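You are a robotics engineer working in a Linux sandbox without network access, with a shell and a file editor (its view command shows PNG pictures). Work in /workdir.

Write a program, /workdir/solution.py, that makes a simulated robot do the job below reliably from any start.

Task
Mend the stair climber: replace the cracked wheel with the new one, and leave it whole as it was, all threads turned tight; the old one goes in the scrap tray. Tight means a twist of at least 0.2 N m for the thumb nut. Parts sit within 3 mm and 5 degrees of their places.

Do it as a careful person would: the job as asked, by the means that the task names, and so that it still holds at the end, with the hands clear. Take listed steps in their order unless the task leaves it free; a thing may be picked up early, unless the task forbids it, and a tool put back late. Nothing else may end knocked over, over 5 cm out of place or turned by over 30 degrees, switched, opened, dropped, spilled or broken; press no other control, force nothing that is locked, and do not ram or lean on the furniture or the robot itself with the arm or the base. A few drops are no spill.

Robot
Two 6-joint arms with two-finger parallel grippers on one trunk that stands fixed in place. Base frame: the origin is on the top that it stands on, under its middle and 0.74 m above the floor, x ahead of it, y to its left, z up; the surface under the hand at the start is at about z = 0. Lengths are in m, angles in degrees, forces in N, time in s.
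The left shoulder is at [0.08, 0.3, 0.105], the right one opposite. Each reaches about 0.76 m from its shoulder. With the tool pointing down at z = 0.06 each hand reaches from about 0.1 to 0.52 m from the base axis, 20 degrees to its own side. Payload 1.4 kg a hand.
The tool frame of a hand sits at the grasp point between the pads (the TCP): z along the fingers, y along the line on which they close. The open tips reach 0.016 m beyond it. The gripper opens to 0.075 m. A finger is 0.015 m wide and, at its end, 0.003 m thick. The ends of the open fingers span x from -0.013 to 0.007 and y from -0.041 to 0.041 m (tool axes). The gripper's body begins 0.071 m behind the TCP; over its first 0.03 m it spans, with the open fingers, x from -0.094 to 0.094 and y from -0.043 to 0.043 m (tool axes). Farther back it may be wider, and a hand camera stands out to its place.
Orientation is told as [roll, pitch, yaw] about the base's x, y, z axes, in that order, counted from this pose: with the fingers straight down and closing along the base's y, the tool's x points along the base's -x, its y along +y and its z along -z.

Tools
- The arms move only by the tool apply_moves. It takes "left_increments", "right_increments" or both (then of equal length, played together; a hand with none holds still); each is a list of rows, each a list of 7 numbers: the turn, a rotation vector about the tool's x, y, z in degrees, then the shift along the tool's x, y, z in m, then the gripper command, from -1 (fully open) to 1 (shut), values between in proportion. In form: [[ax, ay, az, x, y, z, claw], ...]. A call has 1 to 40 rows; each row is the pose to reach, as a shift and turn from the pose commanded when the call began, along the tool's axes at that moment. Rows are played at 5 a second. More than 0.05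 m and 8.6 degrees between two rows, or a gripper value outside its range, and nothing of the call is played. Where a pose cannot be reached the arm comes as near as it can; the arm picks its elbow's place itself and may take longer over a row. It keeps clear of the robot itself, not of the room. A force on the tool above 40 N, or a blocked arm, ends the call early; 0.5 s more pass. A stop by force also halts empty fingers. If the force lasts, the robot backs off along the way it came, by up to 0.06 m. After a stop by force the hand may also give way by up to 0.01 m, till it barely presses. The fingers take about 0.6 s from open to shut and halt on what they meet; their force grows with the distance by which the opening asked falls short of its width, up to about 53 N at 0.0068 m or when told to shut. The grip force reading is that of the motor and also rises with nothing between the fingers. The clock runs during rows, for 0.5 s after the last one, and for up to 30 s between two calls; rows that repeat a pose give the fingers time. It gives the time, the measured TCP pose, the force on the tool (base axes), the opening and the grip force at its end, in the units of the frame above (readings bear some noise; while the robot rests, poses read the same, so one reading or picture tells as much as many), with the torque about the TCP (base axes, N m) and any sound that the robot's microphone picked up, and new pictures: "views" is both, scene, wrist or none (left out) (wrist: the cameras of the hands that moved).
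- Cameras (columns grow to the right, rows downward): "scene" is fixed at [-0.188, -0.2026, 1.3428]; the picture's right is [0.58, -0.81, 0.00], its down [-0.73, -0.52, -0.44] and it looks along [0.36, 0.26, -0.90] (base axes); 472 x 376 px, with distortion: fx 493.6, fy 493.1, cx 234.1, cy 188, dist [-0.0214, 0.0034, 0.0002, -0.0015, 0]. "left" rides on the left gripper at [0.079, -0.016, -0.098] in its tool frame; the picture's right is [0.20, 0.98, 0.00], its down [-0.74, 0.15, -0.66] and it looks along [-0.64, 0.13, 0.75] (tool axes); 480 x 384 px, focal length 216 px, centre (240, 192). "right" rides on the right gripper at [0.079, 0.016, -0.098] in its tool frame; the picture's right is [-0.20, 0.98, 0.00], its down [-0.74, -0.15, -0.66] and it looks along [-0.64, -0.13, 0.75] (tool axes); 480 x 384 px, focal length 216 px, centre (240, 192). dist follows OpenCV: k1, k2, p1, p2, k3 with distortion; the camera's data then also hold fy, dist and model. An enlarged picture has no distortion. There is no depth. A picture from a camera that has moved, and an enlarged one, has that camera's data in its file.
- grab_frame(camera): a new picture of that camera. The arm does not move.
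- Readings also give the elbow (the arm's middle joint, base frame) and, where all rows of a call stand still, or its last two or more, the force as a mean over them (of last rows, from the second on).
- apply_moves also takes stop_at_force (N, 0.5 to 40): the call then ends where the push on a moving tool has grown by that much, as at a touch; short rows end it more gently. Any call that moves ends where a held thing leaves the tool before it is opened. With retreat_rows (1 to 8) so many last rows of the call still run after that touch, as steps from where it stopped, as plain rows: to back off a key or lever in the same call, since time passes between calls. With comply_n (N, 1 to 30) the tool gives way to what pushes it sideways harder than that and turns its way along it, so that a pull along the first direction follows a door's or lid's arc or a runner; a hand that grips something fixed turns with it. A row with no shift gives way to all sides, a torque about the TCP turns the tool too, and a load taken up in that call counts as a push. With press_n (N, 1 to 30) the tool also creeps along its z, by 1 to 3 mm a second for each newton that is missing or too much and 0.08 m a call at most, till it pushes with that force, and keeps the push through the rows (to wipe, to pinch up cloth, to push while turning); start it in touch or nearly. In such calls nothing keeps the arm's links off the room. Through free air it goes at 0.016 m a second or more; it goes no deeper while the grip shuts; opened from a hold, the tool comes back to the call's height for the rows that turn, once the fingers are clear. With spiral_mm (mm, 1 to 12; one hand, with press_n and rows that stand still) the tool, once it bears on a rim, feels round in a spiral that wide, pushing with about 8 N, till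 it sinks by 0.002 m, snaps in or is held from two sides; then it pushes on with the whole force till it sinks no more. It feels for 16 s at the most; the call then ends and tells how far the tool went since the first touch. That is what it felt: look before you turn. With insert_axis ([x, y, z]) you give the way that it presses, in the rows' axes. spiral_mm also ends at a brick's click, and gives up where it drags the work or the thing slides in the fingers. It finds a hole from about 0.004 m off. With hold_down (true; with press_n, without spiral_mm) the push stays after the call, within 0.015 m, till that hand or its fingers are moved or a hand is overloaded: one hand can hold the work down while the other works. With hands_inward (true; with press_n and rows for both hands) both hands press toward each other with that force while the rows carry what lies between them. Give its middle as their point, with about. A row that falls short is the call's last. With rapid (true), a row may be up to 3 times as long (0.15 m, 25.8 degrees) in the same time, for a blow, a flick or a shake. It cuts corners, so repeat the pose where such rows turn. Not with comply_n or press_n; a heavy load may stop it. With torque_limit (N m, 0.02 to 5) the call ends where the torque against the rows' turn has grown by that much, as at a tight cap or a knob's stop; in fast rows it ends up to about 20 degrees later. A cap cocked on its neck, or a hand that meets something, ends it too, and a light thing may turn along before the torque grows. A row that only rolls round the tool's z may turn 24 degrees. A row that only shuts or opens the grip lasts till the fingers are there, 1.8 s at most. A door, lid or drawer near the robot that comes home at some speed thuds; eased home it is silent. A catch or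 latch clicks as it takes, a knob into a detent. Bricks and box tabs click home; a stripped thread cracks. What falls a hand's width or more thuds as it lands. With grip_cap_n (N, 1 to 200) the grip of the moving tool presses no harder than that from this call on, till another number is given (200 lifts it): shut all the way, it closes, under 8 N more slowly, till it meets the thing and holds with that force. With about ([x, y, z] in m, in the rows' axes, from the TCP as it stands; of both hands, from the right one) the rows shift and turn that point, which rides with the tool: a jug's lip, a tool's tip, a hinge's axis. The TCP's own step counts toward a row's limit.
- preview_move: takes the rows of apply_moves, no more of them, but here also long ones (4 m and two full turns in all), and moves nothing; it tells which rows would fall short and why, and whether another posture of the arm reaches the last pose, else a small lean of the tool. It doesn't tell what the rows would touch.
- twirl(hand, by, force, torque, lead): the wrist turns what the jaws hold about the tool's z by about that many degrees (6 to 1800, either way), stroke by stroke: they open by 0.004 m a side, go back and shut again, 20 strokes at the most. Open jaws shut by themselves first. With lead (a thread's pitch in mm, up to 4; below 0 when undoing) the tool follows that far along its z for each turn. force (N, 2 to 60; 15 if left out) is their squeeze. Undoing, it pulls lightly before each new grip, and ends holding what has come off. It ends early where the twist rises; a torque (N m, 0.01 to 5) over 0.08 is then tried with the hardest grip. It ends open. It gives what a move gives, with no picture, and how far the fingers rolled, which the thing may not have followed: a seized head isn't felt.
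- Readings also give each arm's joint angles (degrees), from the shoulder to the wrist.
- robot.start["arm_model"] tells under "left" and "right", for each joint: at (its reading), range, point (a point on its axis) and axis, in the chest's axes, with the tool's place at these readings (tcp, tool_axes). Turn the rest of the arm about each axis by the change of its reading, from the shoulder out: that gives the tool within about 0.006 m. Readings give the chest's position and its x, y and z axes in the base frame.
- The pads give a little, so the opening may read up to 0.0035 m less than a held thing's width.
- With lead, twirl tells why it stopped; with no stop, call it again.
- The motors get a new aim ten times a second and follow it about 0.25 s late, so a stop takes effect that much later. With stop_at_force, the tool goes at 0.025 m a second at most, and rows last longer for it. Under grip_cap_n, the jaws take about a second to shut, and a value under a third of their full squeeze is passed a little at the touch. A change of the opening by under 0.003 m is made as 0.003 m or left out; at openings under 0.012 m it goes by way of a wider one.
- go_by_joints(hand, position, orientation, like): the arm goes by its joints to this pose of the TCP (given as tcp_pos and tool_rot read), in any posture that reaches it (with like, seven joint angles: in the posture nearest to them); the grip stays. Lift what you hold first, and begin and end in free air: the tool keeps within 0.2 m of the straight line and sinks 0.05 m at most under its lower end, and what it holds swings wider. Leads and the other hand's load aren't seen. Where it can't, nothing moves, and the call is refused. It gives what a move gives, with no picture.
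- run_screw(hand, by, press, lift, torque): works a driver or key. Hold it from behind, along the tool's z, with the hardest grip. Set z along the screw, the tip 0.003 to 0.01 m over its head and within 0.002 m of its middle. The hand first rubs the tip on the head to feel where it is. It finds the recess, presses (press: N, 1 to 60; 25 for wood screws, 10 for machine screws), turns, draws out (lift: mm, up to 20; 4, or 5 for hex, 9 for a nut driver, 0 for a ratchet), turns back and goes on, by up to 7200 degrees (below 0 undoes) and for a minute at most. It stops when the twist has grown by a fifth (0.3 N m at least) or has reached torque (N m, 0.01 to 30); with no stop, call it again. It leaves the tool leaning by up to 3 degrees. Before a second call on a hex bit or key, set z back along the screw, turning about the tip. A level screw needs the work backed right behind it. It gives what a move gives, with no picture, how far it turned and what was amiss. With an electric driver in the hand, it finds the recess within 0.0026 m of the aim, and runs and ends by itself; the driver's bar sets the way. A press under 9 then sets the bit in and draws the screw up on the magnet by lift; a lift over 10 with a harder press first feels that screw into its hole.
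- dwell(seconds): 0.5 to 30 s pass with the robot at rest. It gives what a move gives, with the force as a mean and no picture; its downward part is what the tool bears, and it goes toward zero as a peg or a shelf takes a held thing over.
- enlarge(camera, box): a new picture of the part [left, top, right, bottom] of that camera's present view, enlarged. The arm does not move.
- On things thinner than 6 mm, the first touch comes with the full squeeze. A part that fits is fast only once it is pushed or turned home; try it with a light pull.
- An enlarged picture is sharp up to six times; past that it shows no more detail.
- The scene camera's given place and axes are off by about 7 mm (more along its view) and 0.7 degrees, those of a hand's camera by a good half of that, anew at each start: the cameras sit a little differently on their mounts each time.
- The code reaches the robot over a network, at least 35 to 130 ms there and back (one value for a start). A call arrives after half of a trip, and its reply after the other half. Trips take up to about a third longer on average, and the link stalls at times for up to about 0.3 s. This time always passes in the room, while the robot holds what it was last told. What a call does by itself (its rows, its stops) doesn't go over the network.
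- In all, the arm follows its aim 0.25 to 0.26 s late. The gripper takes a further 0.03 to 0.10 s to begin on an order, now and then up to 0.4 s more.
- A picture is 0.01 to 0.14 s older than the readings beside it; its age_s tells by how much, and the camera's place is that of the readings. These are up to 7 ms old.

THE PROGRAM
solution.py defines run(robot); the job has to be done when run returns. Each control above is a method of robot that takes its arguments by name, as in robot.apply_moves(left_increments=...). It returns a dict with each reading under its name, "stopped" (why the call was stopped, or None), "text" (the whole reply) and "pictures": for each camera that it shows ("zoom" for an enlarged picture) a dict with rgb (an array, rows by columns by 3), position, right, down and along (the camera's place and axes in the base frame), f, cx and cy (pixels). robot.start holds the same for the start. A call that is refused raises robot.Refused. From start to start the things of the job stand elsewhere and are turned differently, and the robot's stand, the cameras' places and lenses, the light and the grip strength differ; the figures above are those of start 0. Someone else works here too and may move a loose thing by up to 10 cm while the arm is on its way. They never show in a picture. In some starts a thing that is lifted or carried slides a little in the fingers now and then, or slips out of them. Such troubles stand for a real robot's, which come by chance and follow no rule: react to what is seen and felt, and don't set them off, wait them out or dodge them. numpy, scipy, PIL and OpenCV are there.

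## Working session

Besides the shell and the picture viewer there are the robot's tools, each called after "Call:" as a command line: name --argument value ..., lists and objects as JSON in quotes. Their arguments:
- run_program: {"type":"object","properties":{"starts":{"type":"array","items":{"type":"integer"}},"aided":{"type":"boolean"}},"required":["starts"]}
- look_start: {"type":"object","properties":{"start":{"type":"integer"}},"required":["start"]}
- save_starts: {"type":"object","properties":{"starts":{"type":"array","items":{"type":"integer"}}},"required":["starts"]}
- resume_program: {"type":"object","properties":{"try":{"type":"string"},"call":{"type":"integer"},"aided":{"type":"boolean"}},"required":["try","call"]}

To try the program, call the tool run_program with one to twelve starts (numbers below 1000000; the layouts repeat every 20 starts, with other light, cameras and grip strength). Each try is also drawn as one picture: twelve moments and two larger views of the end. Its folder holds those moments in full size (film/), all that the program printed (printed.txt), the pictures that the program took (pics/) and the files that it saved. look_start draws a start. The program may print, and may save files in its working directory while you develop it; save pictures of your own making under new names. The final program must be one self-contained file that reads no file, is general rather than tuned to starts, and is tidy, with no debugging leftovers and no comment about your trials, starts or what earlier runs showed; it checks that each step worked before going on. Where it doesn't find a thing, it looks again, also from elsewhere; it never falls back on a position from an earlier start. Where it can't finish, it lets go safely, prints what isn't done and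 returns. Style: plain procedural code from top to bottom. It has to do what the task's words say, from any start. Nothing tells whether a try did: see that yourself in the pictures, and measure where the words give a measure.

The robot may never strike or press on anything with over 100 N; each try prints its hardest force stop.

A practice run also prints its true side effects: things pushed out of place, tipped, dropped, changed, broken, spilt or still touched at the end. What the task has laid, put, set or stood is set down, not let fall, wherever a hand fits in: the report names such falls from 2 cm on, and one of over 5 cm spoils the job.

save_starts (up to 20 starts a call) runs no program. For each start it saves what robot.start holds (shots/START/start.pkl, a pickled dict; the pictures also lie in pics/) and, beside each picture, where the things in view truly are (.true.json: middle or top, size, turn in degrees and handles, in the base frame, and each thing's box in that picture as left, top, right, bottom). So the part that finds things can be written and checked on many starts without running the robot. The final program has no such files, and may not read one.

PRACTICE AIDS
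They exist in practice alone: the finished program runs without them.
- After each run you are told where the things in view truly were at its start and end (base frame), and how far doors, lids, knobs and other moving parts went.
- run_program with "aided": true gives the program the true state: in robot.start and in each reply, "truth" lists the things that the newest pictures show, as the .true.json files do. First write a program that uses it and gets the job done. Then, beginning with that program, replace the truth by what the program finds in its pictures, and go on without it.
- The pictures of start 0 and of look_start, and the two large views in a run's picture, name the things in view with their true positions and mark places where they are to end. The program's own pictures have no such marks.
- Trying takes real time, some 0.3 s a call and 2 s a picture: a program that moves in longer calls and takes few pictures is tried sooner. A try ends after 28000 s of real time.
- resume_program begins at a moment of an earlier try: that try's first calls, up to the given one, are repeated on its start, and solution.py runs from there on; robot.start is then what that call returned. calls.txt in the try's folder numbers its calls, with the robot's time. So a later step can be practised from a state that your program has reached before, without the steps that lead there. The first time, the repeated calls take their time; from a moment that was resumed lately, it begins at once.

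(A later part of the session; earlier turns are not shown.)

Call:
run_program --starts '[210,211,212,213,214,215,216,217,218,219]'

```text
start 210: the program ran to its end; ended at 988 s after 530 calls; force stops 0; side effects: none; picture: runs/051_start210/film.png
truly, at the start (base frame, m): wheel middle [0.285, -0.25, 0.02], turned -53.0 degrees; wheel middle [0.389, -0.09, 0.045], turned -90.0 degrees; wheel middle [0.308, -0.043, 0.045], turned -90.0 degrees; star plate middle [0.348, -0.09, 0.08], turned -90.0 degrees; thumb nut middle [0.389, -0.09, 0.078], turned -90.0 degrees; thumb nut middle [0.308, -0.043, 0.078], turned -90.0 degrees; thumb nut middle [0.308, -0.137, 0.078], turned -90.0 degrees; cracked wheel middle [0.308, -0.137, 0.045], turned -90.0 degrees; scrap tray top [0.33, -0.425, 0.004], turned -90.0 degrees; scrap tray middle [0.33, -0.425, 0.018], turned -90.0 degrees; stock carton middle [0.475, 0.475, 0.025], turned -91.0 degrees; stock carton middle [0.285, 0.475, 0.025], turned -89.0 degrees; leaflet middle [0.595, 0.033, 0.133], turned -103.0 degrees; stock carton middle [0.665, 0.475, 0.025], turned -89.0 degrees; stock carton middle [0.475, -0.655, 0.025], turned -89.0 degrees; stock carton middle [0.285, -0.655, 0.025], turned -91.0 degrees
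truly, at the end (base frame, m): wheel middle [0.308, -0.137, 0.045], turned -32.0 degrees; wheel middle [0.389, -0.09, 0.045], turned -90.0 degrees; wheel middle [0.308, -0.043, 0.045], turned -90.0 degrees; star plate middle [0.348, -0.09, 0.079], turned -90.0 degrees; thumb nut middle [0.389, -0.09, 0.078], turned 3.0 degrees; thumb nut middle [0.308, -0.043, 0.078], turned 21.0 degrees; thumb nut middle [0.308, -0.137, 0.078], turned 26.0 degrees; cracked wheel middle [0.35, -0.404, 0.024], turned -149.0 degrees; scrap tray top [0.331, -0.425, 0.004], turned -90.0 degrees; scrap tray middle [0.331, -0.425, 0.018], turned -90.0 degrees; stock carton middle [0.475, 0.475, 0.025], turned -91.0 degrees; stock carton middle [0.285, 0.475, 0.025], turned -89.0 degrees; leaflet middle [0.595, 0.033, 0.133], turned -103.0 degrees; stock carton middle [0.665, 0.475, 0.025], turned -89.0 degrees; stock carton middle [0.475, -0.655, 0.025], turned -89.0 degrees; stock carton middle [0.285, -0.655, 0.025], turned -91.0 degrees
The stair climber is mended.

start 211: the program ran to its end; ended at 1083 s after 562 calls; force stops 0; side effects: none; picture: runs/051_start211/film.png
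truly, at the start (base frame, m): wheel middle [0.399, -0.298, 0.02], turned 66.0 degrees; wheel middle [0.389, -0.14, 0.045], turned -90.0 degrees; wheel middle [0.308, -0.093, 0.045], turned -90.0 degrees; star plate middle [0.348, -0.14, 0.08], turned -90.0 degrees; thumb nut middle [0.389, -0.14, 0.078], turned -90.0 degrees; thumb nut middle [0.308, -0.093, 0.078], turned -90.0 degrees; thumb nut middle [0.308, -0.187, 0.078], turned -90.0 degrees; cracked wheel middle [0.308, -0.187, 0.045], turned -90.0 degrees; scrap tray top [0.33, -0.475, 0.004], turned -90.0 degrees; stock carton middle [0.475, 0.425, 0.025], turned -91.0 degrees; stock carton middle [0.285, 0.425, 0.025], turned -89.0 degrees; scrap tray middle [0.33, -0.475, 0.018], turned -90.0 degrees; stock carton middle [0.665, 0.425, 0.025], turned -89.0 degrees; leaflet middle [0.633, -0.059, 0.133], turned -86.0 degrees; stock carton middle [0.475, -0.705, 0.025], turned -89.0 degrees; stock carton middle [0.285, -0.705, 0.025], turned -91.0 degrees
truly, at the end (base frame, m): wheel middle [0.308, -0.187, 0.045], turned 94.0 degrees; wheel middle [0.389, -0.14, 0.045], turned -90.0 degrees; wheel middle [0.308, -0.093, 0.045], turned -90.0 degrees; star plate middle [0.348, -0.14, 0.079], turned -90.0 degrees; thumb nut middle [0.389, -0.14, 0.078], turned 20.0 degrees; thumb nut middle [0.308, -0.093, 0.078], turned 28.0 degrees; thumb nut middle [0.308, -0.187, 0.078], turned 61.0 degrees; cracked wheel middle [0.348, -0.454, 0.024], turned -143.0 degrees; scrap tray top [0.33, -0.475, 0.004], turned -90.0 degrees; stock carton middle [0.475, 0.425, 0.025], turned -91.0 degrees; stock carton middle [0.285, 0.425, 0.025], turned -89.0 degrees; scrap tray middle [0.33, -0.475, 0.018], turned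 -90.0 degrees; stock carton middle [0.665, 0.425, 0.025], turned -89.0 degrees; leaflet middle [0.633, -0.059, 0.133], turned -86.0 degrees; stock carton middle [0.475, -0.705, 0.025], turned -89.0 degrees; stock carton middle [0.285, -0.705, 0.025], turned -91.0 degrees
The stair climber is mended.

start 212: the program ran to its end; ended at 978 s after 518 calls; force stops 0; side effects: none; picture: runs/051_start212/film.png
truly, at the start (base frame, m): wheel middle [0.247, -0.32, 0.02], turned -72.0 degrees; wheel middle [0.389, -0.14, 0.045], turned -90.0 degrees; wheel middle [0.308, -0.093, 0.045], turned -90.0 degrees; star plate middle [0.348, -0.14, 0.08], turned -90.0 degrees; thumb nut middle [0.389, -0.14, 0.078], turned -90.0 degrees; thumb nut middle [0.308, -0.093, 0.078], turned -90.0 degrees; thumb nut middle [0.308, -0.187, 0.078], turned -90.0 degrees; cracked wheel middle [0.308, -0.187, 0.045], turned -90.0 degrees; scrap tray top [0.33, -0.475, 0.004], turned -90.0 degrees; stock carton middle [0.475, 0.425, 0.025], turned -91.0 degrees; stock carton middle [0.285, 0.425, 0.025], turned -89.0 degrees; scrap tray middle [0.33, -0.475, 0.018], turned -90.0 degrees; leaflet middle [0.58, -0.118, 0.133], turned -96.0 degrees; stock carton middle [0.665, 0.425, 0.025], turned -89.0 degrees; stock carton middle [0.475, -0.705, 0.025], turned -89.0 degrees; stock carton middle [0.285, -0.705, 0.025], turned -91.0 degrees
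truly, at the end (base frame, m): wheel middle [0.308, -0.187, 0.045], turned -40.0 degrees; wheel middle [0.389, -0.14, 0.045], turned -90.0 degrees; wheel middle [0.308, -0.093, 0.045], turned -90.0 degrees; star plate middle [0.348, -0.14, 0.079], turned -90.0 degrees; thumb nut middle [0.389, -0.14, 0.078], turned 12.0 degrees; thumb nut middle [0.308, -0.093, 0.078], turned 27.0 degrees; thumb nut middle [0.308, -0.187, 0.078], turned 33.0 degrees; cracked wheel middle [0.33, -0.473, 0.024], turned -148.0 degrees; scrap tray top [0.33, -0.475, 0.004], turned -90.0 degrees; stock carton middle [0.475, 0.425, 0.025], turned -91.0 degrees; stock carton middle [0.285, 0.425, 0.025], turned -89.0 degrees; scrap tray middle [0.33, -0.475, 0.018], turned -90.0 degrees; leaflet middle [0.58, -0.118, 0.133], turned -96.0 degrees; stock carton middle [0.665, 0.425, 0.025], turned -89.0 degrees; stock carton middle [0.475, -0.705, 0.025], turned -89.0 degrees; stock carton middle [0.285, -0.705, 0.025], turned -91.0 degrees
The stair climber is mended.

start 213: the program ran to its end; ended at 1182 s after 609 calls; force stops 0; side effects: none; picture: runs/051_start213/film.png
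truly, at the start (base frame, m): wheel middle [0.396, -0.007, 0.02], turned -1.0 degrees; wheel middle [0.268, 0.07, 0.045], turned -45.0 degrees; wheel middle [0.178, 0.046, 0.045], turned -45.0 degrees; star plate middle [0.239, 0.041, 0.08], turned -45.0 degrees; thumb nut middle [0.268, 0.07, 0.078], turned -45.0 degrees; thumb nut middle [0.178, 0.046, 0.078], turned -45.0 degrees; thumb nut middle [0.244, -0.02, 0.078], turned -45.0 degrees; cracked wheel middle [0.244, -0.02, 0.045], turned -45.0 degrees; scrap tray top [0.463, -0.209, 0.004], turned -45.0 degrees; scrap tray middle [0.463, -0.209, 0.018], turned -45.0 degrees; stock carton middle [0.594, -0.403, 0.025], turned -46.0 degrees; stock carton middle [0.064, 0.665, 0.025], turned -44.0 degrees; stock carton middle [0.728, -0.269, 0.025], turned -44.0 degrees; stock carton middle [-0.071, 0.53, 0.025], turned -46.0 degrees; leaflet middle [0.481, 0.177, 0.133], turned -50.0 degrees
truly, at the end (base frame, m): wheel middle [0.244, -0.021, 0.045], turned -18.0 degrees; wheel middle [0.268, 0.07, 0.045], turned -45.0 degrees; wheel middle [0.178, 0.046, 0.045], turned -45.0 degrees; star plate middle [0.239, 0.041, 0.079], turned -45.0 degrees; thumb nut middle [0.268, 0.07, 0.078], turned 67.0 degrees; thumb nut middle [0.178, 0.046, 0.078], turned 69.0 degrees; thumb nut middle [0.244, -0.02, 0.078], turned 68.0 degrees; cracked wheel middle [0.456, -0.212, 0.024], turned -87.0 degrees; scrap tray top [0.463, -0.209, 0.004], turned -45.0 degrees; scrap tray middle [0.463, -0.209, 0.018], turned -45.0 degrees; stock carton middle [0.594, -0.403, 0.025], turned -46.0 degrees; stock carton middle [0.064, 0.665, 0.025], turned -44.0 degrees; stock carton middle [-0.071, 0.53, 0.025], turned -46.0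 degrees; stock carton middle [0.728, -0.269, 0.025], turned -44.0 degrees; leaflet middle [0.481, 0.177, 0.133], turned -50.0 degrees
The stair climber is mended.

start 214: the program ran to its end; ended at 1000 s after 512 calls; force stops 0; side effects: none; picture: runs/051_start214/film.png
truly, at the start (base frame, m): wheel middle [0.32, -0.262, 0.02], turned -116.0 degrees; wheel middle [0.389, -0.09, 0.045], turned -90.0 degrees; wheel middle [0.308, -0.043, 0.045], turned -90.0 degrees; star plate middle [0.348, -0.09, 0.08], turned -90.0 degrees; thumb nut middle [0.389, -0.09, 0.078], turned -90.0 degrees; thumb nut middle [0.308, -0.043, 0.078], turned -90.0 degrees; thumb nut middle [0.308, -0.137, 0.078], turned -90.0 degrees; cracked wheel middle [0.308, -0.137, 0.045], turned -90.0 degrees; scrap tray top [0.33, -0.425, 0.004], turned -90.0 degrees; scrap tray middle [0.33, -0.425, 0.018], turned -90.0 degrees; stock carton middle [0.475, 0.475, 0.025], turned -91.0 degrees; stock carton middle [0.285, 0.475, 0.025], turned -89.0 degrees; leaflet middle [0.561, -0.071, 0.133], turned -89.0 degrees; stock carton middle [0.665, 0.475, 0.025], turned -89.0 degrees; stock carton middle [0.475, -0.655, 0.025], turned -89.0 degrees; stock carton middle [0.285, -0.655, 0.025], turned -91.0 degrees
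truly, at the end (base frame, m): wheel middle [0.308, -0.136, 0.045], turned -98.0 degrees; wheel middle [0.389, -0.09, 0.045], turned -90.0 degrees; wheel middle [0.308, -0.043, 0.045], turned -90.0 degrees; star plate middle [0.349, -0.09, 0.079], turned -91.0 degrees; thumb nut middle [0.389, -0.09, 0.078], turned 46.0 degrees; thumb nut middle [0.308, -0.043, 0.078], turned 81.0 degrees; thumb nut middle [0.308, -0.137, 0.078], turned 30.0 degrees; cracked wheel middle [0.33, -0.422, 0.024], turned -145.0 degrees; scrap tray top [0.33, -0.425, 0.004], turned -90.0 degrees; scrap tray middle [0.33, -0.425, 0.018], turned -90.0 degrees; stock carton middle [0.475, 0.475, 0.025], turned -91.0 degrees; stock carton middle [0.285, 0.475, 0.025], turned -89.0 degrees; leaflet middle [0.561, -0.071, 0.133], turned -89.0 degrees; stock carton middle [0.665, 0.475, 0.025], turned -89.0 degrees; stock carton middle [0.475, -0.655, 0.025], turned -89.0 degrees; stock carton middle [0.285, -0.655, 0.025], turned -91.0 degrees
The stair climber is mended.

start 215: the program ran to its end; ended at 971 s after 500 calls; force stops 0; side effects: none; picture: runs/051_start215/film.png
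truly, at the start (base frame, m): wheel middle [0.127, -0.159, 0.02], turned -58.0 degrees; wheel middle [0.389, -0.09, 0.045], turned -90.0 degrees; wheel middle [0.308, -0.043, 0.045], turned -90.0 degrees; star plate middle [0.348, -0.09, 0.08], turned -90.0 degrees; thumb nut middle [0.389, -0.09, 0.078], turned -90.0 degrees; thumb nut middle [0.308, -0.043, 0.078], turned -90.0 degrees; thumb nut middle [0.308, -0.137, 0.078], turned -90.0 degrees; cracked wheel middle [0.308, -0.137, 0.045], turned -90.0 degrees; scrap tray top [0.33, -0.425, 0.004], turned -90.0 degrees; scrap tray middle [0.33, -0.425, 0.018], turned -90.0 degrees; stock carton middle [0.475, 0.475, 0.025], turned -91.0 degrees; stock carton middle [0.285, 0.475, 0.025], turned -89.0 degrees; leaflet middle [0.629, -0.105, 0.133], turned -87.0 degrees; stock carton middle [0.665, 0.475, 0.025], turned -89.0 degrees; stock carton middle [0.475, -0.655, 0.025], turned -89.0 degrees; stock carton middle [0.285, -0.655, 0.025], turned -91.0 degrees
truly, at the end (base frame, m): wheel middle [0.308, -0.137, 0.045], turned -116.0 degrees; wheel middle [0.389, -0.09, 0.045], turned -90.0 degrees; wheel middle [0.308, -0.043, 0.045], turned -90.0 degrees; star plate middle [0.348, -0.09, 0.079], turned -90.0 degrees; thumb nut middle [0.389, -0.09, 0.078], turned 5.0 degrees; thumb nut middle [0.308, -0.043, 0.078], turned 20.0 degrees; thumb nut middle [0.308, -0.137, 0.078], turned 30.0 degrees; cracked wheel middle [0.327, -0.423, 0.024], turned -145.0 degrees; scrap tray top [0.33, -0.425, 0.004], turned -90.0 degrees; scrap tray middle [0.33, -0.425, 0.018], turned -90.0 degrees; stock carton middle [0.475, 0.475, 0.025], turned -91.0 degrees; stock carton middle [0.285, 0.475, 0.025], turned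 -89.0 degrees; leaflet middle [0.629, -0.105, 0.133], turned -87.0 degrees; stock carton middle [0.665, 0.475, 0.025], turned -89.0 degrees; stock carton middle [0.475, -0.655, 0.025], turned -89.0 degrees; stock carton middle [0.285, -0.655, 0.025], turned -91.0 degrees
The stair climber is mended.

start 216: the program ran to its end; ended at 922 s after 479 calls; force stops 0; side effects: none; picture: runs/051_start216/film.png
truly, at the start (base frame, m): wheel middle [0.374, -0.309, 0.02], turned -108.0 degrees; wheel middle [0.389, -0.14, 0.045], turned -90.0 degrees; wheel middle [0.308, -0.093, 0.045], turned -90.0 degrees; star plate middle [0.348, -0.14, 0.08], turned -90.0 degrees; thumb nut middle [0.389, -0.14, 0.078], turned -90.0 degrees; thumb nut middle [0.308, -0.093, 0.078], turned -90.0 degrees; thumb nut middle [0.308, -0.187, 0.078], turned -90.0 degrees; cracked wheel middle [0.308, -0.187, 0.045], turned -90.0 degrees; scrap tray top [0.33, -0.475, 0.004], turned -90.0 degrees; stock carton middle [0.475, 0.425, 0.025], turned -91.0 degrees; stock carton middle [0.285, 0.425, 0.025], turned -89.0 degrees; scrap tray middle [0.33, -0.475, 0.018], turned -90.0 degrees; leaflet middle [0.638, -0.174, 0.133], turned -88.0 degrees; stock carton middle [0.665, 0.425, 0.025], turned -89.0 degrees; stock carton middle [0.475, -0.705, 0.025], turned -89.0 degrees; stock carton middle [0.285, -0.705, 0.025], turned -91.0 degrees
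truly, at the end (base frame, m): wheel middle [0.308, -0.187, 0.045], turned -82.0 degrees; wheel middle [0.389, -0.14, 0.045], turned -90.0 degrees; wheel middle [0.308, -0.093, 0.045], turned -90.0 degrees; star plate middle [0.348, -0.14, 0.079], turned -90.0 degrees; thumb nut middle [0.389, -0.14, 0.078], turned 23.0 degrees; thumb nut middle [0.308, -0.093, 0.078], turned 21.0 degrees; thumb nut middle [0.308, -0.187, 0.078], turned 32.0 degrees; cracked wheel middle [0.328, -0.473, 0.024], turned -146.0 degrees; scrap tray top [0.33, -0.475, 0.004], turned -90.0 degrees; stock carton middle [0.475, 0.425, 0.025], turned -91.0 degrees; stock carton middle [0.285, 0.425, 0.025], turned -89.0 degrees; scrap tray middle [0.33, -0.475, 0.018], turned -90.0 degrees; leaflet middle [0.638, -0.174, 0.133], turned -88.0 degrees; stock carton middle [0.665, 0.425, 0.025], turned -89.0 degrees; stock carton middle [0.475, -0.705, 0.025], turned -89.0 degrees; stock carton middle [0.285, -0.705, 0.025], turned -91.0 degrees
The stair climber is mended.

start 217: the program ran to its end; ended at 952 s after 503 calls; force stops 0; side effects: none; picture: runs/051_start217/film.png
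truly, at the start (base frame, m): wheel middle [0.194, -0.204, 0.02], turned 72.0 degrees; wheel middle [0.389, -0.09, 0.045], turned -90.0 degrees; wheel middle [0.308, -0.043, 0.045], turned -90.0 degrees; star plate middle [0.348, -0.09, 0.08], turned -90.0 degrees; thumb nut middle [0.389, -0.09, 0.078], turned -90.0 degrees; thumb nut middle [0.308, -0.043, 0.078], turned -90.0 degrees; thumb nut middle [0.308, -0.137, 0.078], turned -90.0 degrees; cracked wheel middle [0.308, -0.137, 0.045], turned -90.0 degrees; scrap tray top [0.33, -0.425, 0.004], turned -90.0 degrees; scrap tray middle [0.33, -0.425, 0.018], turned -90.0 degrees; stock carton middle [0.475, 0.475, 0.025], turned -91.0 degrees; stock carton middle [0.285, 0.475, 0.025], turned -89.0 degrees; leaflet middle [0.558, -0.088, 0.133], turned -87.0 degrees; stock carton middle [0.665, 0.475, 0.025], turned -89.0 degrees; stock carton middle [0.475, -0.655, 0.025], turned -89.0 degrees; stock carton middle [0.285, -0.655, 0.025], turned -91.0 degrees
truly, at the end (base frame, m): wheel middle [0.308, -0.136, 0.045], turned 70.0 degrees; wheel middle [0.389, -0.09, 0.045], turned -90.0 degrees; wheel middle [0.308, -0.043, 0.045], turned -90.0 degrees; star plate middle [0.349, -0.09, 0.079], turned -90.0 degrees; thumb nut middle [0.389, -0.09, 0.078], turned 6.0 degrees; thumb nut middle [0.308, -0.043, 0.078], turned 22.0 degrees; thumb nut middle [0.308, -0.137, 0.078], turned -3.0 degrees; cracked wheel middle [0.331, -0.424, 0.024], turned -149.0 degrees; scrap tray top [0.33, -0.425, 0.004], turned -90.0 degrees; scrap tray middle [0.33, -0.425, 0.018], turned -90.0 degrees; stock carton middle [0.475, 0.475, 0.025], turned -91.0 degrees; stock carton middle [0.285, 0.475, 0.025], turned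 -89.0 degrees; leaflet middle [0.558, -0.088, 0.133], turned -87.0 degrees; stock carton middle [0.665, 0.475, 0.025], turned -89.0 degrees; stock carton middle [0.475, -0.655, 0.025], turned -89.0 degrees; stock carton middle [0.285, -0.655, 0.025], turned -91.0 degrees
The stair climber is mended.

start 218: the program ran to its end; ended at 960 s after 496 calls; force stops 0; side effects: none; picture: runs/051_start218/film.png
truly, at the start (base frame, m): wheel middle [0.146, -0.208, 0.02], turned -96.0 degrees; wheel middle [0.389, -0.14, 0.045], turned -90.0 degrees; wheel middle [0.308, -0.093, 0.045], turned -90.0 degrees; star plate middle [0.348, -0.14, 0.08], turned -90.0 degrees; thumb nut middle [0.389, -0.14, 0.078], turned -90.0 degrees; thumb nut middle [0.308, -0.093, 0.078], turned -90.0 degrees; thumb nut middle [0.308, -0.187, 0.078], turned -90.0 degrees; cracked wheel middle [0.308, -0.187, 0.045], turned -90.0 degrees; scrap tray top [0.33, -0.475, 0.004], turned -90.0 degrees; stock carton middle [0.475, 0.425, 0.025], turned -91.0 degrees; stock carton middle [0.285, 0.425, 0.025], turned -89.0 degrees; scrap tray middle [0.33, -0.475, 0.018], turned -90.0 degrees; stock carton middle [0.665, 0.425, 0.025], turned -89.0 degrees; leaflet middle [0.644, 0.002, 0.133], turned -88.0 degrees; stock carton middle [0.475, -0.705, 0.025], turned -89.0 degrees; stock carton middle [0.285, -0.705, 0.025], turned -91.0 degrees
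truly, at the end (base frame, m): wheel middle [0.308, -0.187, 0.045], turned -88.0 degrees; wheel middle [0.389, -0.14, 0.045], turned -90.0 degrees; wheel middle [0.308, -0.093, 0.045], turned -90.0 degrees; star plate middle [0.348, -0.14, 0.079], turned -90.0 degrees; thumb nut middle [0.389, -0.14, 0.078], turned 14.0 degrees; thumb nut middle [0.308, -0.093, 0.078], turned 30.0 degrees; thumb nut middle [0.308, -0.187, 0.078], turned 36.0 degrees; cracked wheel middle [0.33, -0.471, 0.024], turned -145.0 degrees; scrap tray top [0.33, -0.475, 0.004], turned -90.0 degrees; stock carton middle [0.475, 0.425, 0.025], turned -91.0 degrees; stock carton middle [0.285, 0.425, 0.025], turned -89.0 degrees; scrap tray middle [0.33, -0.475, 0.018], turned -90.0 degrees; stock carton middle [0.665, 0.425, 0.025], turned -89.0 degrees; leaflet middle [0.644, 0.002, 0.133], turned -88.0 degrees; stock carton middle [0.475, -0.705, 0.025], turned -89.0 degrees; stock carton middle [0.285, -0.705, 0.025], turned -91.0 degrees
The stair climber is mended.

start 219: the program ran to its end; ended at 970 s after 493 calls; force stops 0; side effects: none; picture: runs/051_start219/film.png
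truly, at the start (base frame, m): wheel middle [0.252, -0.27, 0.02], turned 122.0 degrees; wheel middle [0.339, -0.09, 0.045], turned -90.0 degrees; wheel middle [0.258, -0.043, 0.045], turned -90.0 degrees; star plate middle [0.298, -0.09, 0.08], turned -90.0 degrees; thumb nut middle [0.339, -0.09, 0.078], turned -90.0 degrees; thumb nut middle [0.258, -0.043, 0.078], turned -90.0 degrees; thumb nut middle [0.258, -0.137, 0.078], turned -90.0 degrees; cracked wheel middle [0.258, -0.137, 0.045], turned -90.0 degrees; leaflet middle [0.52, -0.202, 0.133], turned -88.0 degrees; stock carton middle [0.425, 0.475, 0.025], turned -91.0 degrees; scrap tray middle [0.28, -0.425, 0.018], turned -90.0 degrees; stock carton middle [0.235, 0.475, 0.025], turned -89.0 degrees; stock carton middle [0.615, 0.475, 0.025], turned -89.0 degrees; stock carton middle [0.425, -0.655, 0.025], turned -89.0 degrees; stock carton middle [0.235, -0.655, 0.025], turned -91.0 degrees; stock carton middle [0.615, -0.655, 0.025], turned -91.0 degrees
truly, at the end (base frame, m): wheel middle [0.258, -0.137, 0.045], turned 153.0 degrees; wheel middle [0.339, -0.09, 0.045], turned -90.0 degrees; wheel middle [0.258, -0.043, 0.045], turned -90.0 degrees; star plate middle [0.298, -0.091, 0.079], turned -90.0 degrees; thumb nut middle [0.339, -0.09, 0.078], turned 54.0 degrees; thumb nut middle [0.258, -0.043, 0.078], turned 28.0 degrees; thumb nut middle [0.258, -0.137, 0.078], turned 33.0 degrees; cracked wheel middle [0.279, -0.424, 0.024], turned -148.0 degrees; leaflet middle [0.52, -0.202, 0.133], turned -88.0 degrees; stock carton middle [0.425, 0.475, 0.025], turned -91.0 degrees; scrap tray middle [0.28, -0.425, 0.018], turned -90.0 degrees; stock carton middle [0.235, 0.475, 0.025],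 turned -89.0 degrees; stock carton middle [0.615, 0.475, 0.025], turned -89.0 degrees; stock carton middle [0.425, -0.655, 0.025], turned -89.0 degrees; stock carton middle [0.235, -0.655, 0.025], turned -91.0 degrees; stock carton middle [0.615, -0.655, 0.025], turned -91.0 degrees
The stair climber is mended.
```

```bash
cd /workdir; ls; ls runs | tail -15; ls runs/051_start210 | head; wc -l solution.py; cat runs/051_start210/printed.txt | head -30
```

```text
__pycache__
ba.py
base.py
build.sh
cal.py
ed.py
exp
kin.py
m.png
mont.py
o.png
off.py
pics
plot.py
runs
sheet.py
shots
solution.py
src
src_022
src_036
src_041
src_051
start0
t.py
t2.py
tmp
046_start202
047_start202
048_start202
049_start202
050_start202
051_start210
051_start211
051_start212
051_start213
051_start214
051_start215
051_start216
051_start217
051_start218
051_start219
calls.txt
film
film.png
pics
printed.txt
solution.py
1859 solution.py
The stair climber is mended.
```

View /workdir/runs/051_start210/film.png

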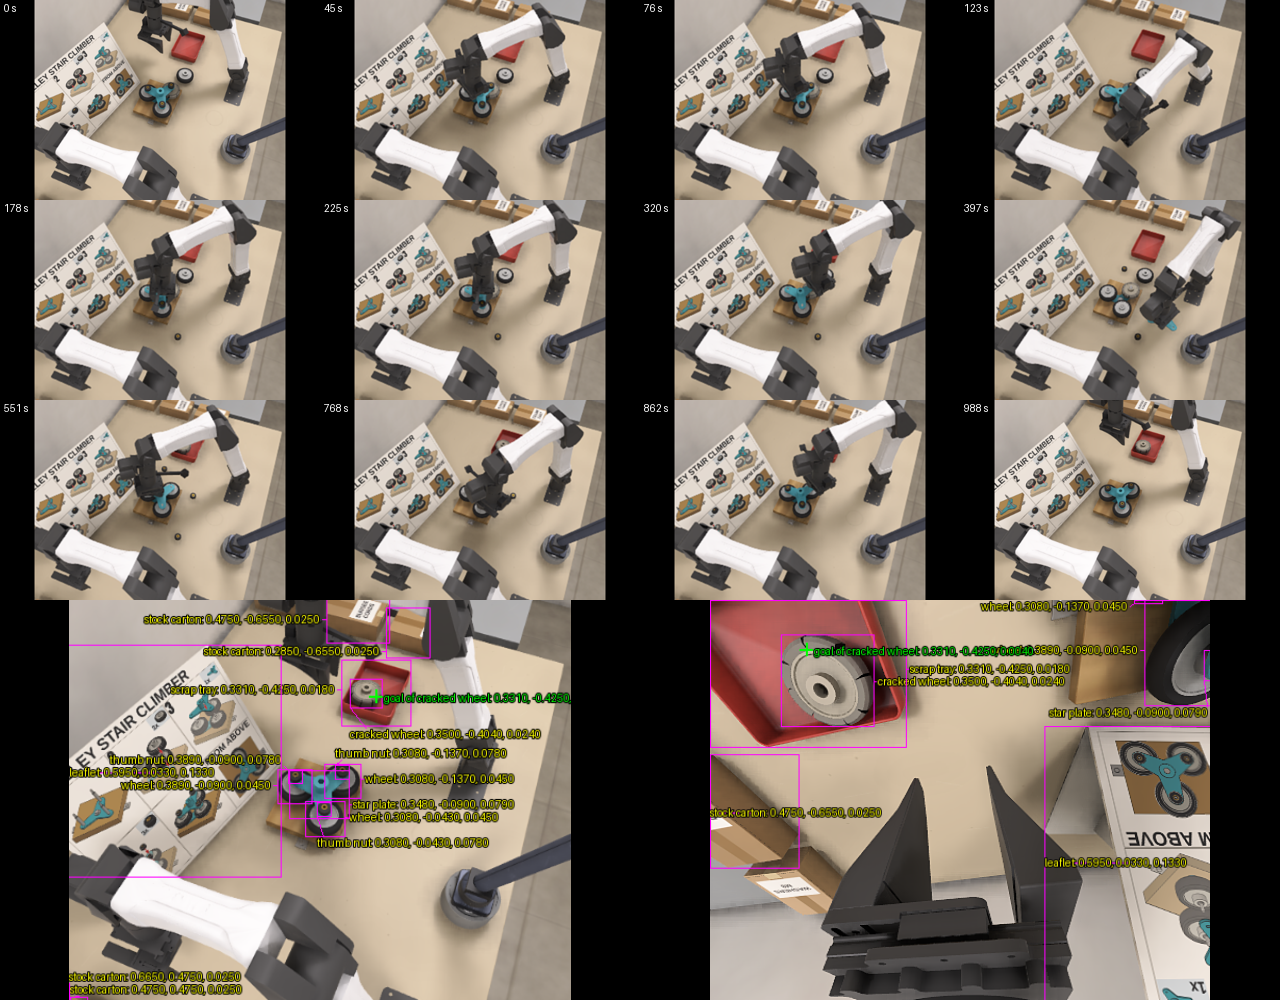

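```bash
cd /workdir; grep -n "def over_tray" -A60 solution.py | head -150; grep -n "tray" solution.py | head -80
```

```text
1293:def over_tray(arm, job, tray):
1294-    """Brings the held wheel over the middle of the tray. Returns the pose that sets it in, or None."""
1295-    goal = best_pose(arm, [entry for entry in placing_poses(arm, job, tray["pose"][:3, 3]) if entry[0] < 14])
1296-    for _ in range(5):
1297-        if goal is None:
1298-            break
1299-        travel(arm, job, raised(goal, TRAY["rim"] + 0.025))
1300-        if not see(arm, job, tray):
1301-            break
1302-        floor = tray["pose"][:3, 3] + UP * TRAY["floor"]
1303-        goal = pose(floor - (goal @ arm["grasp"])[:3, 3]) @ goal
1304-        if distance(floor, (tool(arm) @ arm["grasp"])[:3, 3]) < 0.01:
1305-            return goal
1306-    return None
1307-
1308-
1309-def find(arm, job, part, hover):
1310-    """Hovers over a thing, wherever it has got to. Returns what hover gives."""
1311-    if part["place"] == "climber":
1312-        part["pose"] = job["climber"] @ part["seat"]
1313-    found = None if part["pose"] is None or part["place"] == "lost" else hover(arm, job, part)
1314-    if found is None and part["place"] != "climber":
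1315-        last, part["place"] = part["pose"], "lost"
1316-        for _, place in zip(range(3), search(arm, job, part)):
1317-            if part["kind"] == "plate":
1318-                place = place @ level((0, 0, 0), 120 * round(wrapped(heading(last) - heading(place)) / 120))
1319-            part["pose"], part["place"] = place, "bench"
1320-            for other in loose(job, but=part):
1321-                if distance(middle(other), middle(part)) < KINDS[other["kind"]]["radius"] + 0.09:
1322-                    see(arm, job, other)
1323-            found = hover(arm, job, part)
1324-            if found is not None:
1325-                break
1326-    return found
1327-
1328-
1329-def straddle(arm, job, part, goal):
1330-    """Centres the open fingers over a part and lowers them round it. False if it has moved or they miss it."""
1331-    offset = goal[:3, 3] - middle(part)
1332-
1333-    def target(height):
1334-        return pose(middle(part) + offset, goal[:3, :3]) @ pose(-UP * height)
1335-
1336-    def miss(height):
1337-        return np.abs(carry(inverse(target(height)), tool(arm)[:3, 3]))
1338-
1339-    for attempt in range(6):
1340-        settle(arm, target(clearance(part)), 0.001, tries=2)
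1341-        if not see(arm, job, part):
1342-            break
1343-        if miss(clearance(part)).max() < 0.004:
1344-            move(arm, target(0), 0.004)
1345-            allowed = np.array([0.002, 0.003, 0.002]) * (1 + 0.2 * attempt)
1346-            if not bears(arm) and see(arm, job, part) and (miss(0) < allowed).all():
1347-                return True
1348-            move(arm, tool(arm) @ pose(-UP * clearance(part)), 0.006)
1349-    return False
1350-
1351-
1352-def close_on(arm, part):
1353-    grip(arm, 0.0)
38:    "tray": {"radius": 0.1, "height": 0.035, "mark": 0.025, "tilts": ()}}
228:    if kind == "tray":
229:        return [[*point[:2], 0.008, foot, foot + TRAY["rim"]] for point in carry(T, tray_outline(UP)[:, :3])]
280:def tray_outline(eye):
286:LOOSE_OUTLINES = {"nut": nut_outline, "wheel": wheel_outline, "plate": plate_outline, "tray": tray_outline}
579:def find_tray(view, centre, half):
595:    if kind == "tray":
596:        return find_tray(view, centre, half)
954:    spin = {"nut": 12, "plate": 8, "tray": 8, "wheel": 0.1}[kind]
955:    return [shift, shift, 0.004, 1.5, 1.5, spin] if kind == "tray" else [shift] * 3 + [tilt, tilt, spin]
1016:    """The things that are known to lie on the bench or in the tray."""
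1018:            if part["place"] in ("bench", "tray") and part["pose"] is not None and part is not but]
1197:        if part is not but and part["place"] not in ("hand", "lost") and T is not None and part["kind"] != "tray":
1209:        if (apart.all() or part["kind"] in ("plate", "tray")) and clear_of_robot(job, mark, 0.09) \
1246:    half, hints = 0.5 if part["kind"] == "tray" else 0.2, []
1256:            likely = support > 0.7 or part["kind"] == "tray"
1293:def over_tray(arm, job, tray):
1294:    """Brings the held wheel over the middle of the tray. Returns the pose that sets it in, or None."""
1295:    goal = best_pose(arm, [entry for entry in placing_poses(arm, job, tray["pose"][:3, 3]) if entry[0] < 14])
1300:        if not see(arm, job, tray):
1302:        floor = tray["pose"][:3, 3] + UP * TRAY["floor"]
1435:def reaches_tray(arm, job):
1436:    T = job["tray"]["pose"]
1441:    """Sets the held wheel down in the scrap tray or, if that is too far, where the other arm gets at it."""
1442:    wheel, tray = arm["held"], job["tray"]
1443:    goal = find(arm, job, tray, over_tray) if reaches_tray(arm, job) else None
1444:    if goal is None or not set_down(arm, job, goal, "tray"):
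1447:        x, y, z = carry(inverse(tray["pose"]), wheel["pose"][:3, 3])
1725:           "tray": make_part("scrap tray", "tray", place="bench")}
1726:    job["parts"] = job["wheels"] + job["nuts"] + [job["plate"], job["spare"], job["tray"]]
1769:    """Finds the new wheel, the tray, and bare spots for the parts that come off."""
1783:    job["tray"]["pose"] = sighted(job["tray"], 0.55, 0.0)
1806:    """Gets the cracked wheel into the tray, with the other arm if this one doesn't get there."""
1807:    wheel, tray = job["cracked"], job["tray"]
1809:    if reaches_tray(arm, job) or any(stretch(other, seat[:3, 3]) > 0.39 for other in job["arms"]):
1811:    if wheel["place"] != "tray" and tray["pose"] is not None:
1812:        nearer = min(job["arms"], key=lambda other: stretch(other, tray["pose"][:3, 3]))
1843:    checks = [(job["cracked"] is not None and job["cracked"]["place"] == "tray", "the cracked wheel isn't in the tray"),
```

```bash
cd /workdir; wc -l runs/051_start21*/calls.txt; head -5 runs/051_start210/calls.txt | cut -c1-250; ls runs/051_start210/pics | wc -l; ls runs/051_start210/pics | head -150 | tr '\n' ' '
```

```text
   530 runs/051_start210/calls.txt
   562 runs/051_start211/calls.txt
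   518 runs/051_start212/calls.txt
   609 runs/051_start213/calls.txt
   512 runs/051_start214/calls.txt
   500 runs/051_start215/calls.txt
   479 runs/051_start216/calls.txt
   503 runs/051_start217/calls.txt
   496 runs/051_start218/calls.txt
   493 runs/051_start219/calls.txt
  5202 total
1 2.0 s apply_moves
2 3.0 s apply_moves
3 3.1 s enlarge
4 6.5 s apply_moves
5 6.6 s enlarge
402
000_left.json 000_left.png 000_right.json 000_right.png 000_scene.json 000_scene.png 003_zoom.json 003_zoom.png 006_zoom.json 006_zoom.png 007_zoom.json 007_zoom.png 008_zoom.json 008_zoom.png 011_zoom.json 011_zoom.png 012_zoom.json 012_zoom.png 013_zoom.json 013_zoom.png 014_zoom.json 014_zoom.png 015_zoom.json 015_zoom.png 018_zoom.json 018_zoom.png 022_zoom.json 022_zoom.png 024_zoom.json 024_zoom.png 028_zoom.json 028_zoom.png 032_zoom.json 032_zoom.png 036_zoom.json 036_zoom.png 040_zoom.json 040_zoom.png 044_zoom.json 044_zoom.png 048_zoom.json 048_zoom.png 052_zoom.json 052_zoom.png 056_zoom.json 056_zoom.png 063_zoom.json 063_zoom.png 070_zoom.json 070_zoom.png 074_zoom.json 074_zoom.png 075_zoom.json 075_zoom.png 081_zoom.json 081_zoom.png 085_zoom.json 085_zoom.png 088_zoom.json 088_zoom.png 091_zoom.json 091_zoom.png 094_zoom.json 094_zoom.png 098_zoom.json 098_zoom.png 102_zoom.json 102_zoom.png 106_zoom.json 106_zoom.png 109_zoom.json 109_zoom.png 113_zoom.json 113_zoom.png 117_zoom.json 117_zoom.png 120_zoom.json 120_zoom.png 126_zoom.json 126_zoom.png 133_zoom.json 133_zoom.png 136_zoom.json 136_zoom.png 137_zoom.json 137_zoom.png 142_zoom.json 142_zoom.png 146_zoom.json 146_zoom.png 149_zoom.json 149_zoom.png 151_zoom.json 151_zoom.png 155_zoom.json 155_zoom.png 158_zoom.json 158_zoom.png 162_zoom.json 162_zoom.png 165_zoom.json 165_zoom.png 169_zoom.json 169_zoom.png 172_zoom.json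 172_zoom.png 175_zoom.json 175_zoom.png 179_zoom.json 179_zoom.png 184_zoom.json 184_zoom.png 191_zoom.json 191_zoom.png 194_zoom.json 194_zoom.png 195_zoom.json 195_zoom.png 201_zoom.json 201_zoom.png 204_zoom.json 204_zoom.png 207_zoom.json 207_zoom.png 209_zoom.json 209_zoom.png 214_zoom.json 214_zoom.png 216_zoom.json 216_zoom.png 219_zoom.json 219_zoom.png 222_zoom.json 222_zoom.png 223_zoom.json 223_zoom.png 228_zoom.json 228_zoom.png 232_zoom.json 232_zoom.png 235_zoom.json 235_zoom.png 237_zoom.json 237_zoom.png 240_zoom.json 240_zoom.png 243_zoom.json 243_zoom.png 245_zoom.json 245_zoom.png 
```

```bash
cd /workdir; awk '$2>395 && $2<500' runs/051_start210/calls.txt | awk '{printf "%s:%s:%s  ", $1,$2,$4}'; echo; cat mont.py; sed -n 1395,1455p solution.py; sed -n 275,290p solution.py; sed -n 575,600p solution.py
```

```text
192:395.2:apply_moves  193:395.3:enlarge  194:397.1:apply_moves  195:401.9:apply_moves  196:401.9:enlarge  197:404.6:apply_moves  198:407.2:apply_moves  199:407.2:enlarge  200:409.1:apply_moves  201:409.1:enlarge  202:410.2:apply_moves  203:414.4:apply_moves  204:414.5:enlarge  205:419.9:apply_moves  206:419.9:enlarge  207:421.7:apply_moves  208:421.7:enlarge  209:422.0:enlarge  210:424.3:apply_moves  211:426.5:apply_moves  212:427.7:apply_moves  213:428.6:apply_moves  214:428.7:enlarge  215:430.6:apply_moves  216:433.8:apply_moves  217:433.9:enlarge  218:436.5:apply_moves  219:439.1:apply_moves  220:439.1:enlarge  221:440.9:apply_moves  222:441.0:enlarge  223:442.0:apply_moves  224:443.8:apply_moves  225:443.9:enlarge  226:448.2:apply_moves  227:448.3:enlarge  228:448.4:enlarge  229:451.0:apply_moves  230:453.6:apply_moves  231:453.6:enlarge  232:456.3:apply_moves  233:458.9:apply_moves  234:458.9:enlarge  235:461.5:apply_moves  236:464.1:apply_moves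  237:464.2:enlarge  238:466.8:apply_moves  239:469.4:apply_moves  240:469.4:enlarge  241:472.1:apply_moves  242:472.1:enlarge  243:474.8:apply_moves  244:477.4:apply_moves  245:477.4:enlarge  246:479.9:apply_moves  247:482.2:apply_moves  248:484.6:apply_moves  249:486.4:apply_moves  250:486.5:enlarge  251:486.6:enlarge  252:488.1:apply_moves  253:489.0:apply_moves  254:491.0:apply_moves  255:491.2:preview_move  256:496.0:apply_moves  257:496.1:enlarge  258:498.7:apply_moves  259:498.8:enlarge  
import sys,cv2,numpy as np
out=sys.argv[1]; n=int(sys.argv[2]); fs=sys.argv[3:]
ims=[]
for f in fs:
    im=cv2.imread(f); im=cv2.resize(im,(480,384),interpolation=cv2.INTER_AREA)
    cv2.putText(im,f.split('/')[-1][:-4],(3,14),0,0.5,(0,255,255),1); ims.append(im)
while len(ims)%n: ims.append(ims[0]*0)
cv2.imwrite(out,np.vstack([np.hstack(ims[i:i+n]) for i in range(0,len(ims),n)]))
    part["pose"], part["place"], arm["held"] = level(T[:3, 3], heading(T)), place if lean(T) < 20 else "lost", None
    grip(arm, KINDS[part["kind"]]["width"] + FINGER_ROOM)


def set_down(arm, job, goal, place):
    """Lowers the held part till it stands, and lets go. False if the arm doesn't get down there."""
    part = arm["held"]
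    see_grasp(arm)
    travel(arm, job, raised(goal, 0.015))
    for push in np.arange(0.005, 0.03, 0.004):
        if lower(arm, goal, push) > 0.0035:
            break
    if fell_short(arm) and tool(arm)[2, 3] > goal[2, 3] + 0.006:
        relax(arm)
        return False
    let_go(arm, place)
    if part["place"] != "lost":
        see(arm, job, part)
    move(arm, raised(tool(arm), 0.025), 0.008)
    return True


def park(arm, job, arms):
    """Sets the held part down on a bare spot that all these arms reach."""
    part = arm["held"]
    radius = KINDS[part["kind"]]["radius"]
    for _ in range(6):
        if part["spot"] is None:
            part["spot"] = choose_spot(arms, job, part)
        goal = best_pose(arm, placing_poses(arm, job, part["spot"]))
        if goal is not None:
            travel(arm, job, raised(goal, 0.05))
            if spot_is_bare(arm, part["spot"], radius) and set_down(arm, job, goal, "bench"):
                part["spot"] = None
                return
        job["blocked"].append([*part["spot"][:2], 0.01])
        part["spot"] = None
    raise Trouble("there is no room on the bench for the " + part["name"])


def reaches_tray(arm, job):
    T = job["tray"]["pose"]
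    return T is None or (stretch(arm, T[:3, 3]) < 0.54 and from_other_arm(arm, T[:3, 3]) > 0.16)


def scrap(arm, job):
    """Sets the held wheel down in the scrap tray or, if that is too far, where the other arm gets at it."""
    wheel, tray = arm["held"], job["tray"]
    goal = find(arm, job, tray, over_tray) if reaches_tray(arm, job) else None
    if goal is None or not set_down(arm, job, goal, "tray"):
        park(arm, job, job["arms"])
    else:
        x, y, z = carry(inverse(tray["pose"]), wheel["pose"][:3, 3])
        if abs(x) > TRAY["length"] / 2 or abs(y) > TRAY["width"] / 2 or z > TRAY["rim"] / 2:
            wheel["place"] = "bench"


def with_part(arm, job, part, step):
    """Takes the part and does the step with it; a part that slips out is found and taken again."""
    for _ in range(5):
        try:
    facing = out[:, :2] @ eye[:2] - NUT["radius"]
    lobes[facing > 0, 2] = far
    return np.vstack([ring_outline(eye), lobes[abs(facing) > 0.45 * np.hypot(*eye[:2])]])


def tray_outline(eye):
    x, y = TRAY["length"] / 2, TRAY["width"] / 2
    corners = np.array([(-x, -y, TRAY["rim"]), (x, -y, TRAY["rim"]), (x, y, TRAY["rim"]), (-x, y, TRAY["rim"])])
    return with_walls(np.vstack([segment(corners[k - 1], corners[k], RED, 24)[2:-2] for k in range(4)]), eye, 0.0)


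LOOSE_OUTLINES = {"nut": nut_outline, "wheel": wheel_outline, "plate": plate_outline, "tray": tray_outline}
MOUNTED_OUTLINES = {"nut": ring_outline, "wheel": rim_outline, "plate": plate_outline}


def mounted(job):
    score = np.sort(contrasts, axis=0)[2:10].mean(0)
    return [level((*grid[cell], 0)) for cell in peaks(score, grid, 2 * max(light, dark), least)]


def find_tray(view, centre, half):
    """The middle of the largest patch of red, if that is large enough."""
    pitch = 0.003
    grid = ground_grid(centre, half, pitch)
    rgb, shown = from_above(view, grid, 0.025)
    red = cv2.morphologyEx(((redness(rgb) > 0.3) & shown).astype(np.uint8), cv2.MORPH_OPEN, np.ones((3, 3)))
    count, labels, stats, _ = cv2.connectedComponentsWithStats(red)
    if count < 2 or stats[1:, cv2.CC_STAT_AREA].max() * pitch ** 2 < 0.002:
        return []
    cells = grid[labels == 1 + np.argmax(stats[1:, cv2.CC_STAT_AREA])]
    middle, (width, length), angle = cv2.minAreaRect(cells.astype(np.float32))
    return [level((*middle, 0), angle + (90 if length > width else 0) + across) for across in (0, 90)]


def find_parts(view, kind, centre, half, foot):
    """Where a thing of this kind may lie with its foot at about this height, best first."""
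    if kind == "tray":
        return find_tray(view, centre, half)
    if kind == "plate":
        return find_stars(view, centre, half, foot)
    # A wheel shows its rim within the tyre and the bore in its hub, a nut its brass ring and its dark body.
    rings = {"wheel": [(0.03, 0.024, 0.032, LIGHT, 0.4), (0.04, 0.009, 0.002, WARM, 0.45)],
```

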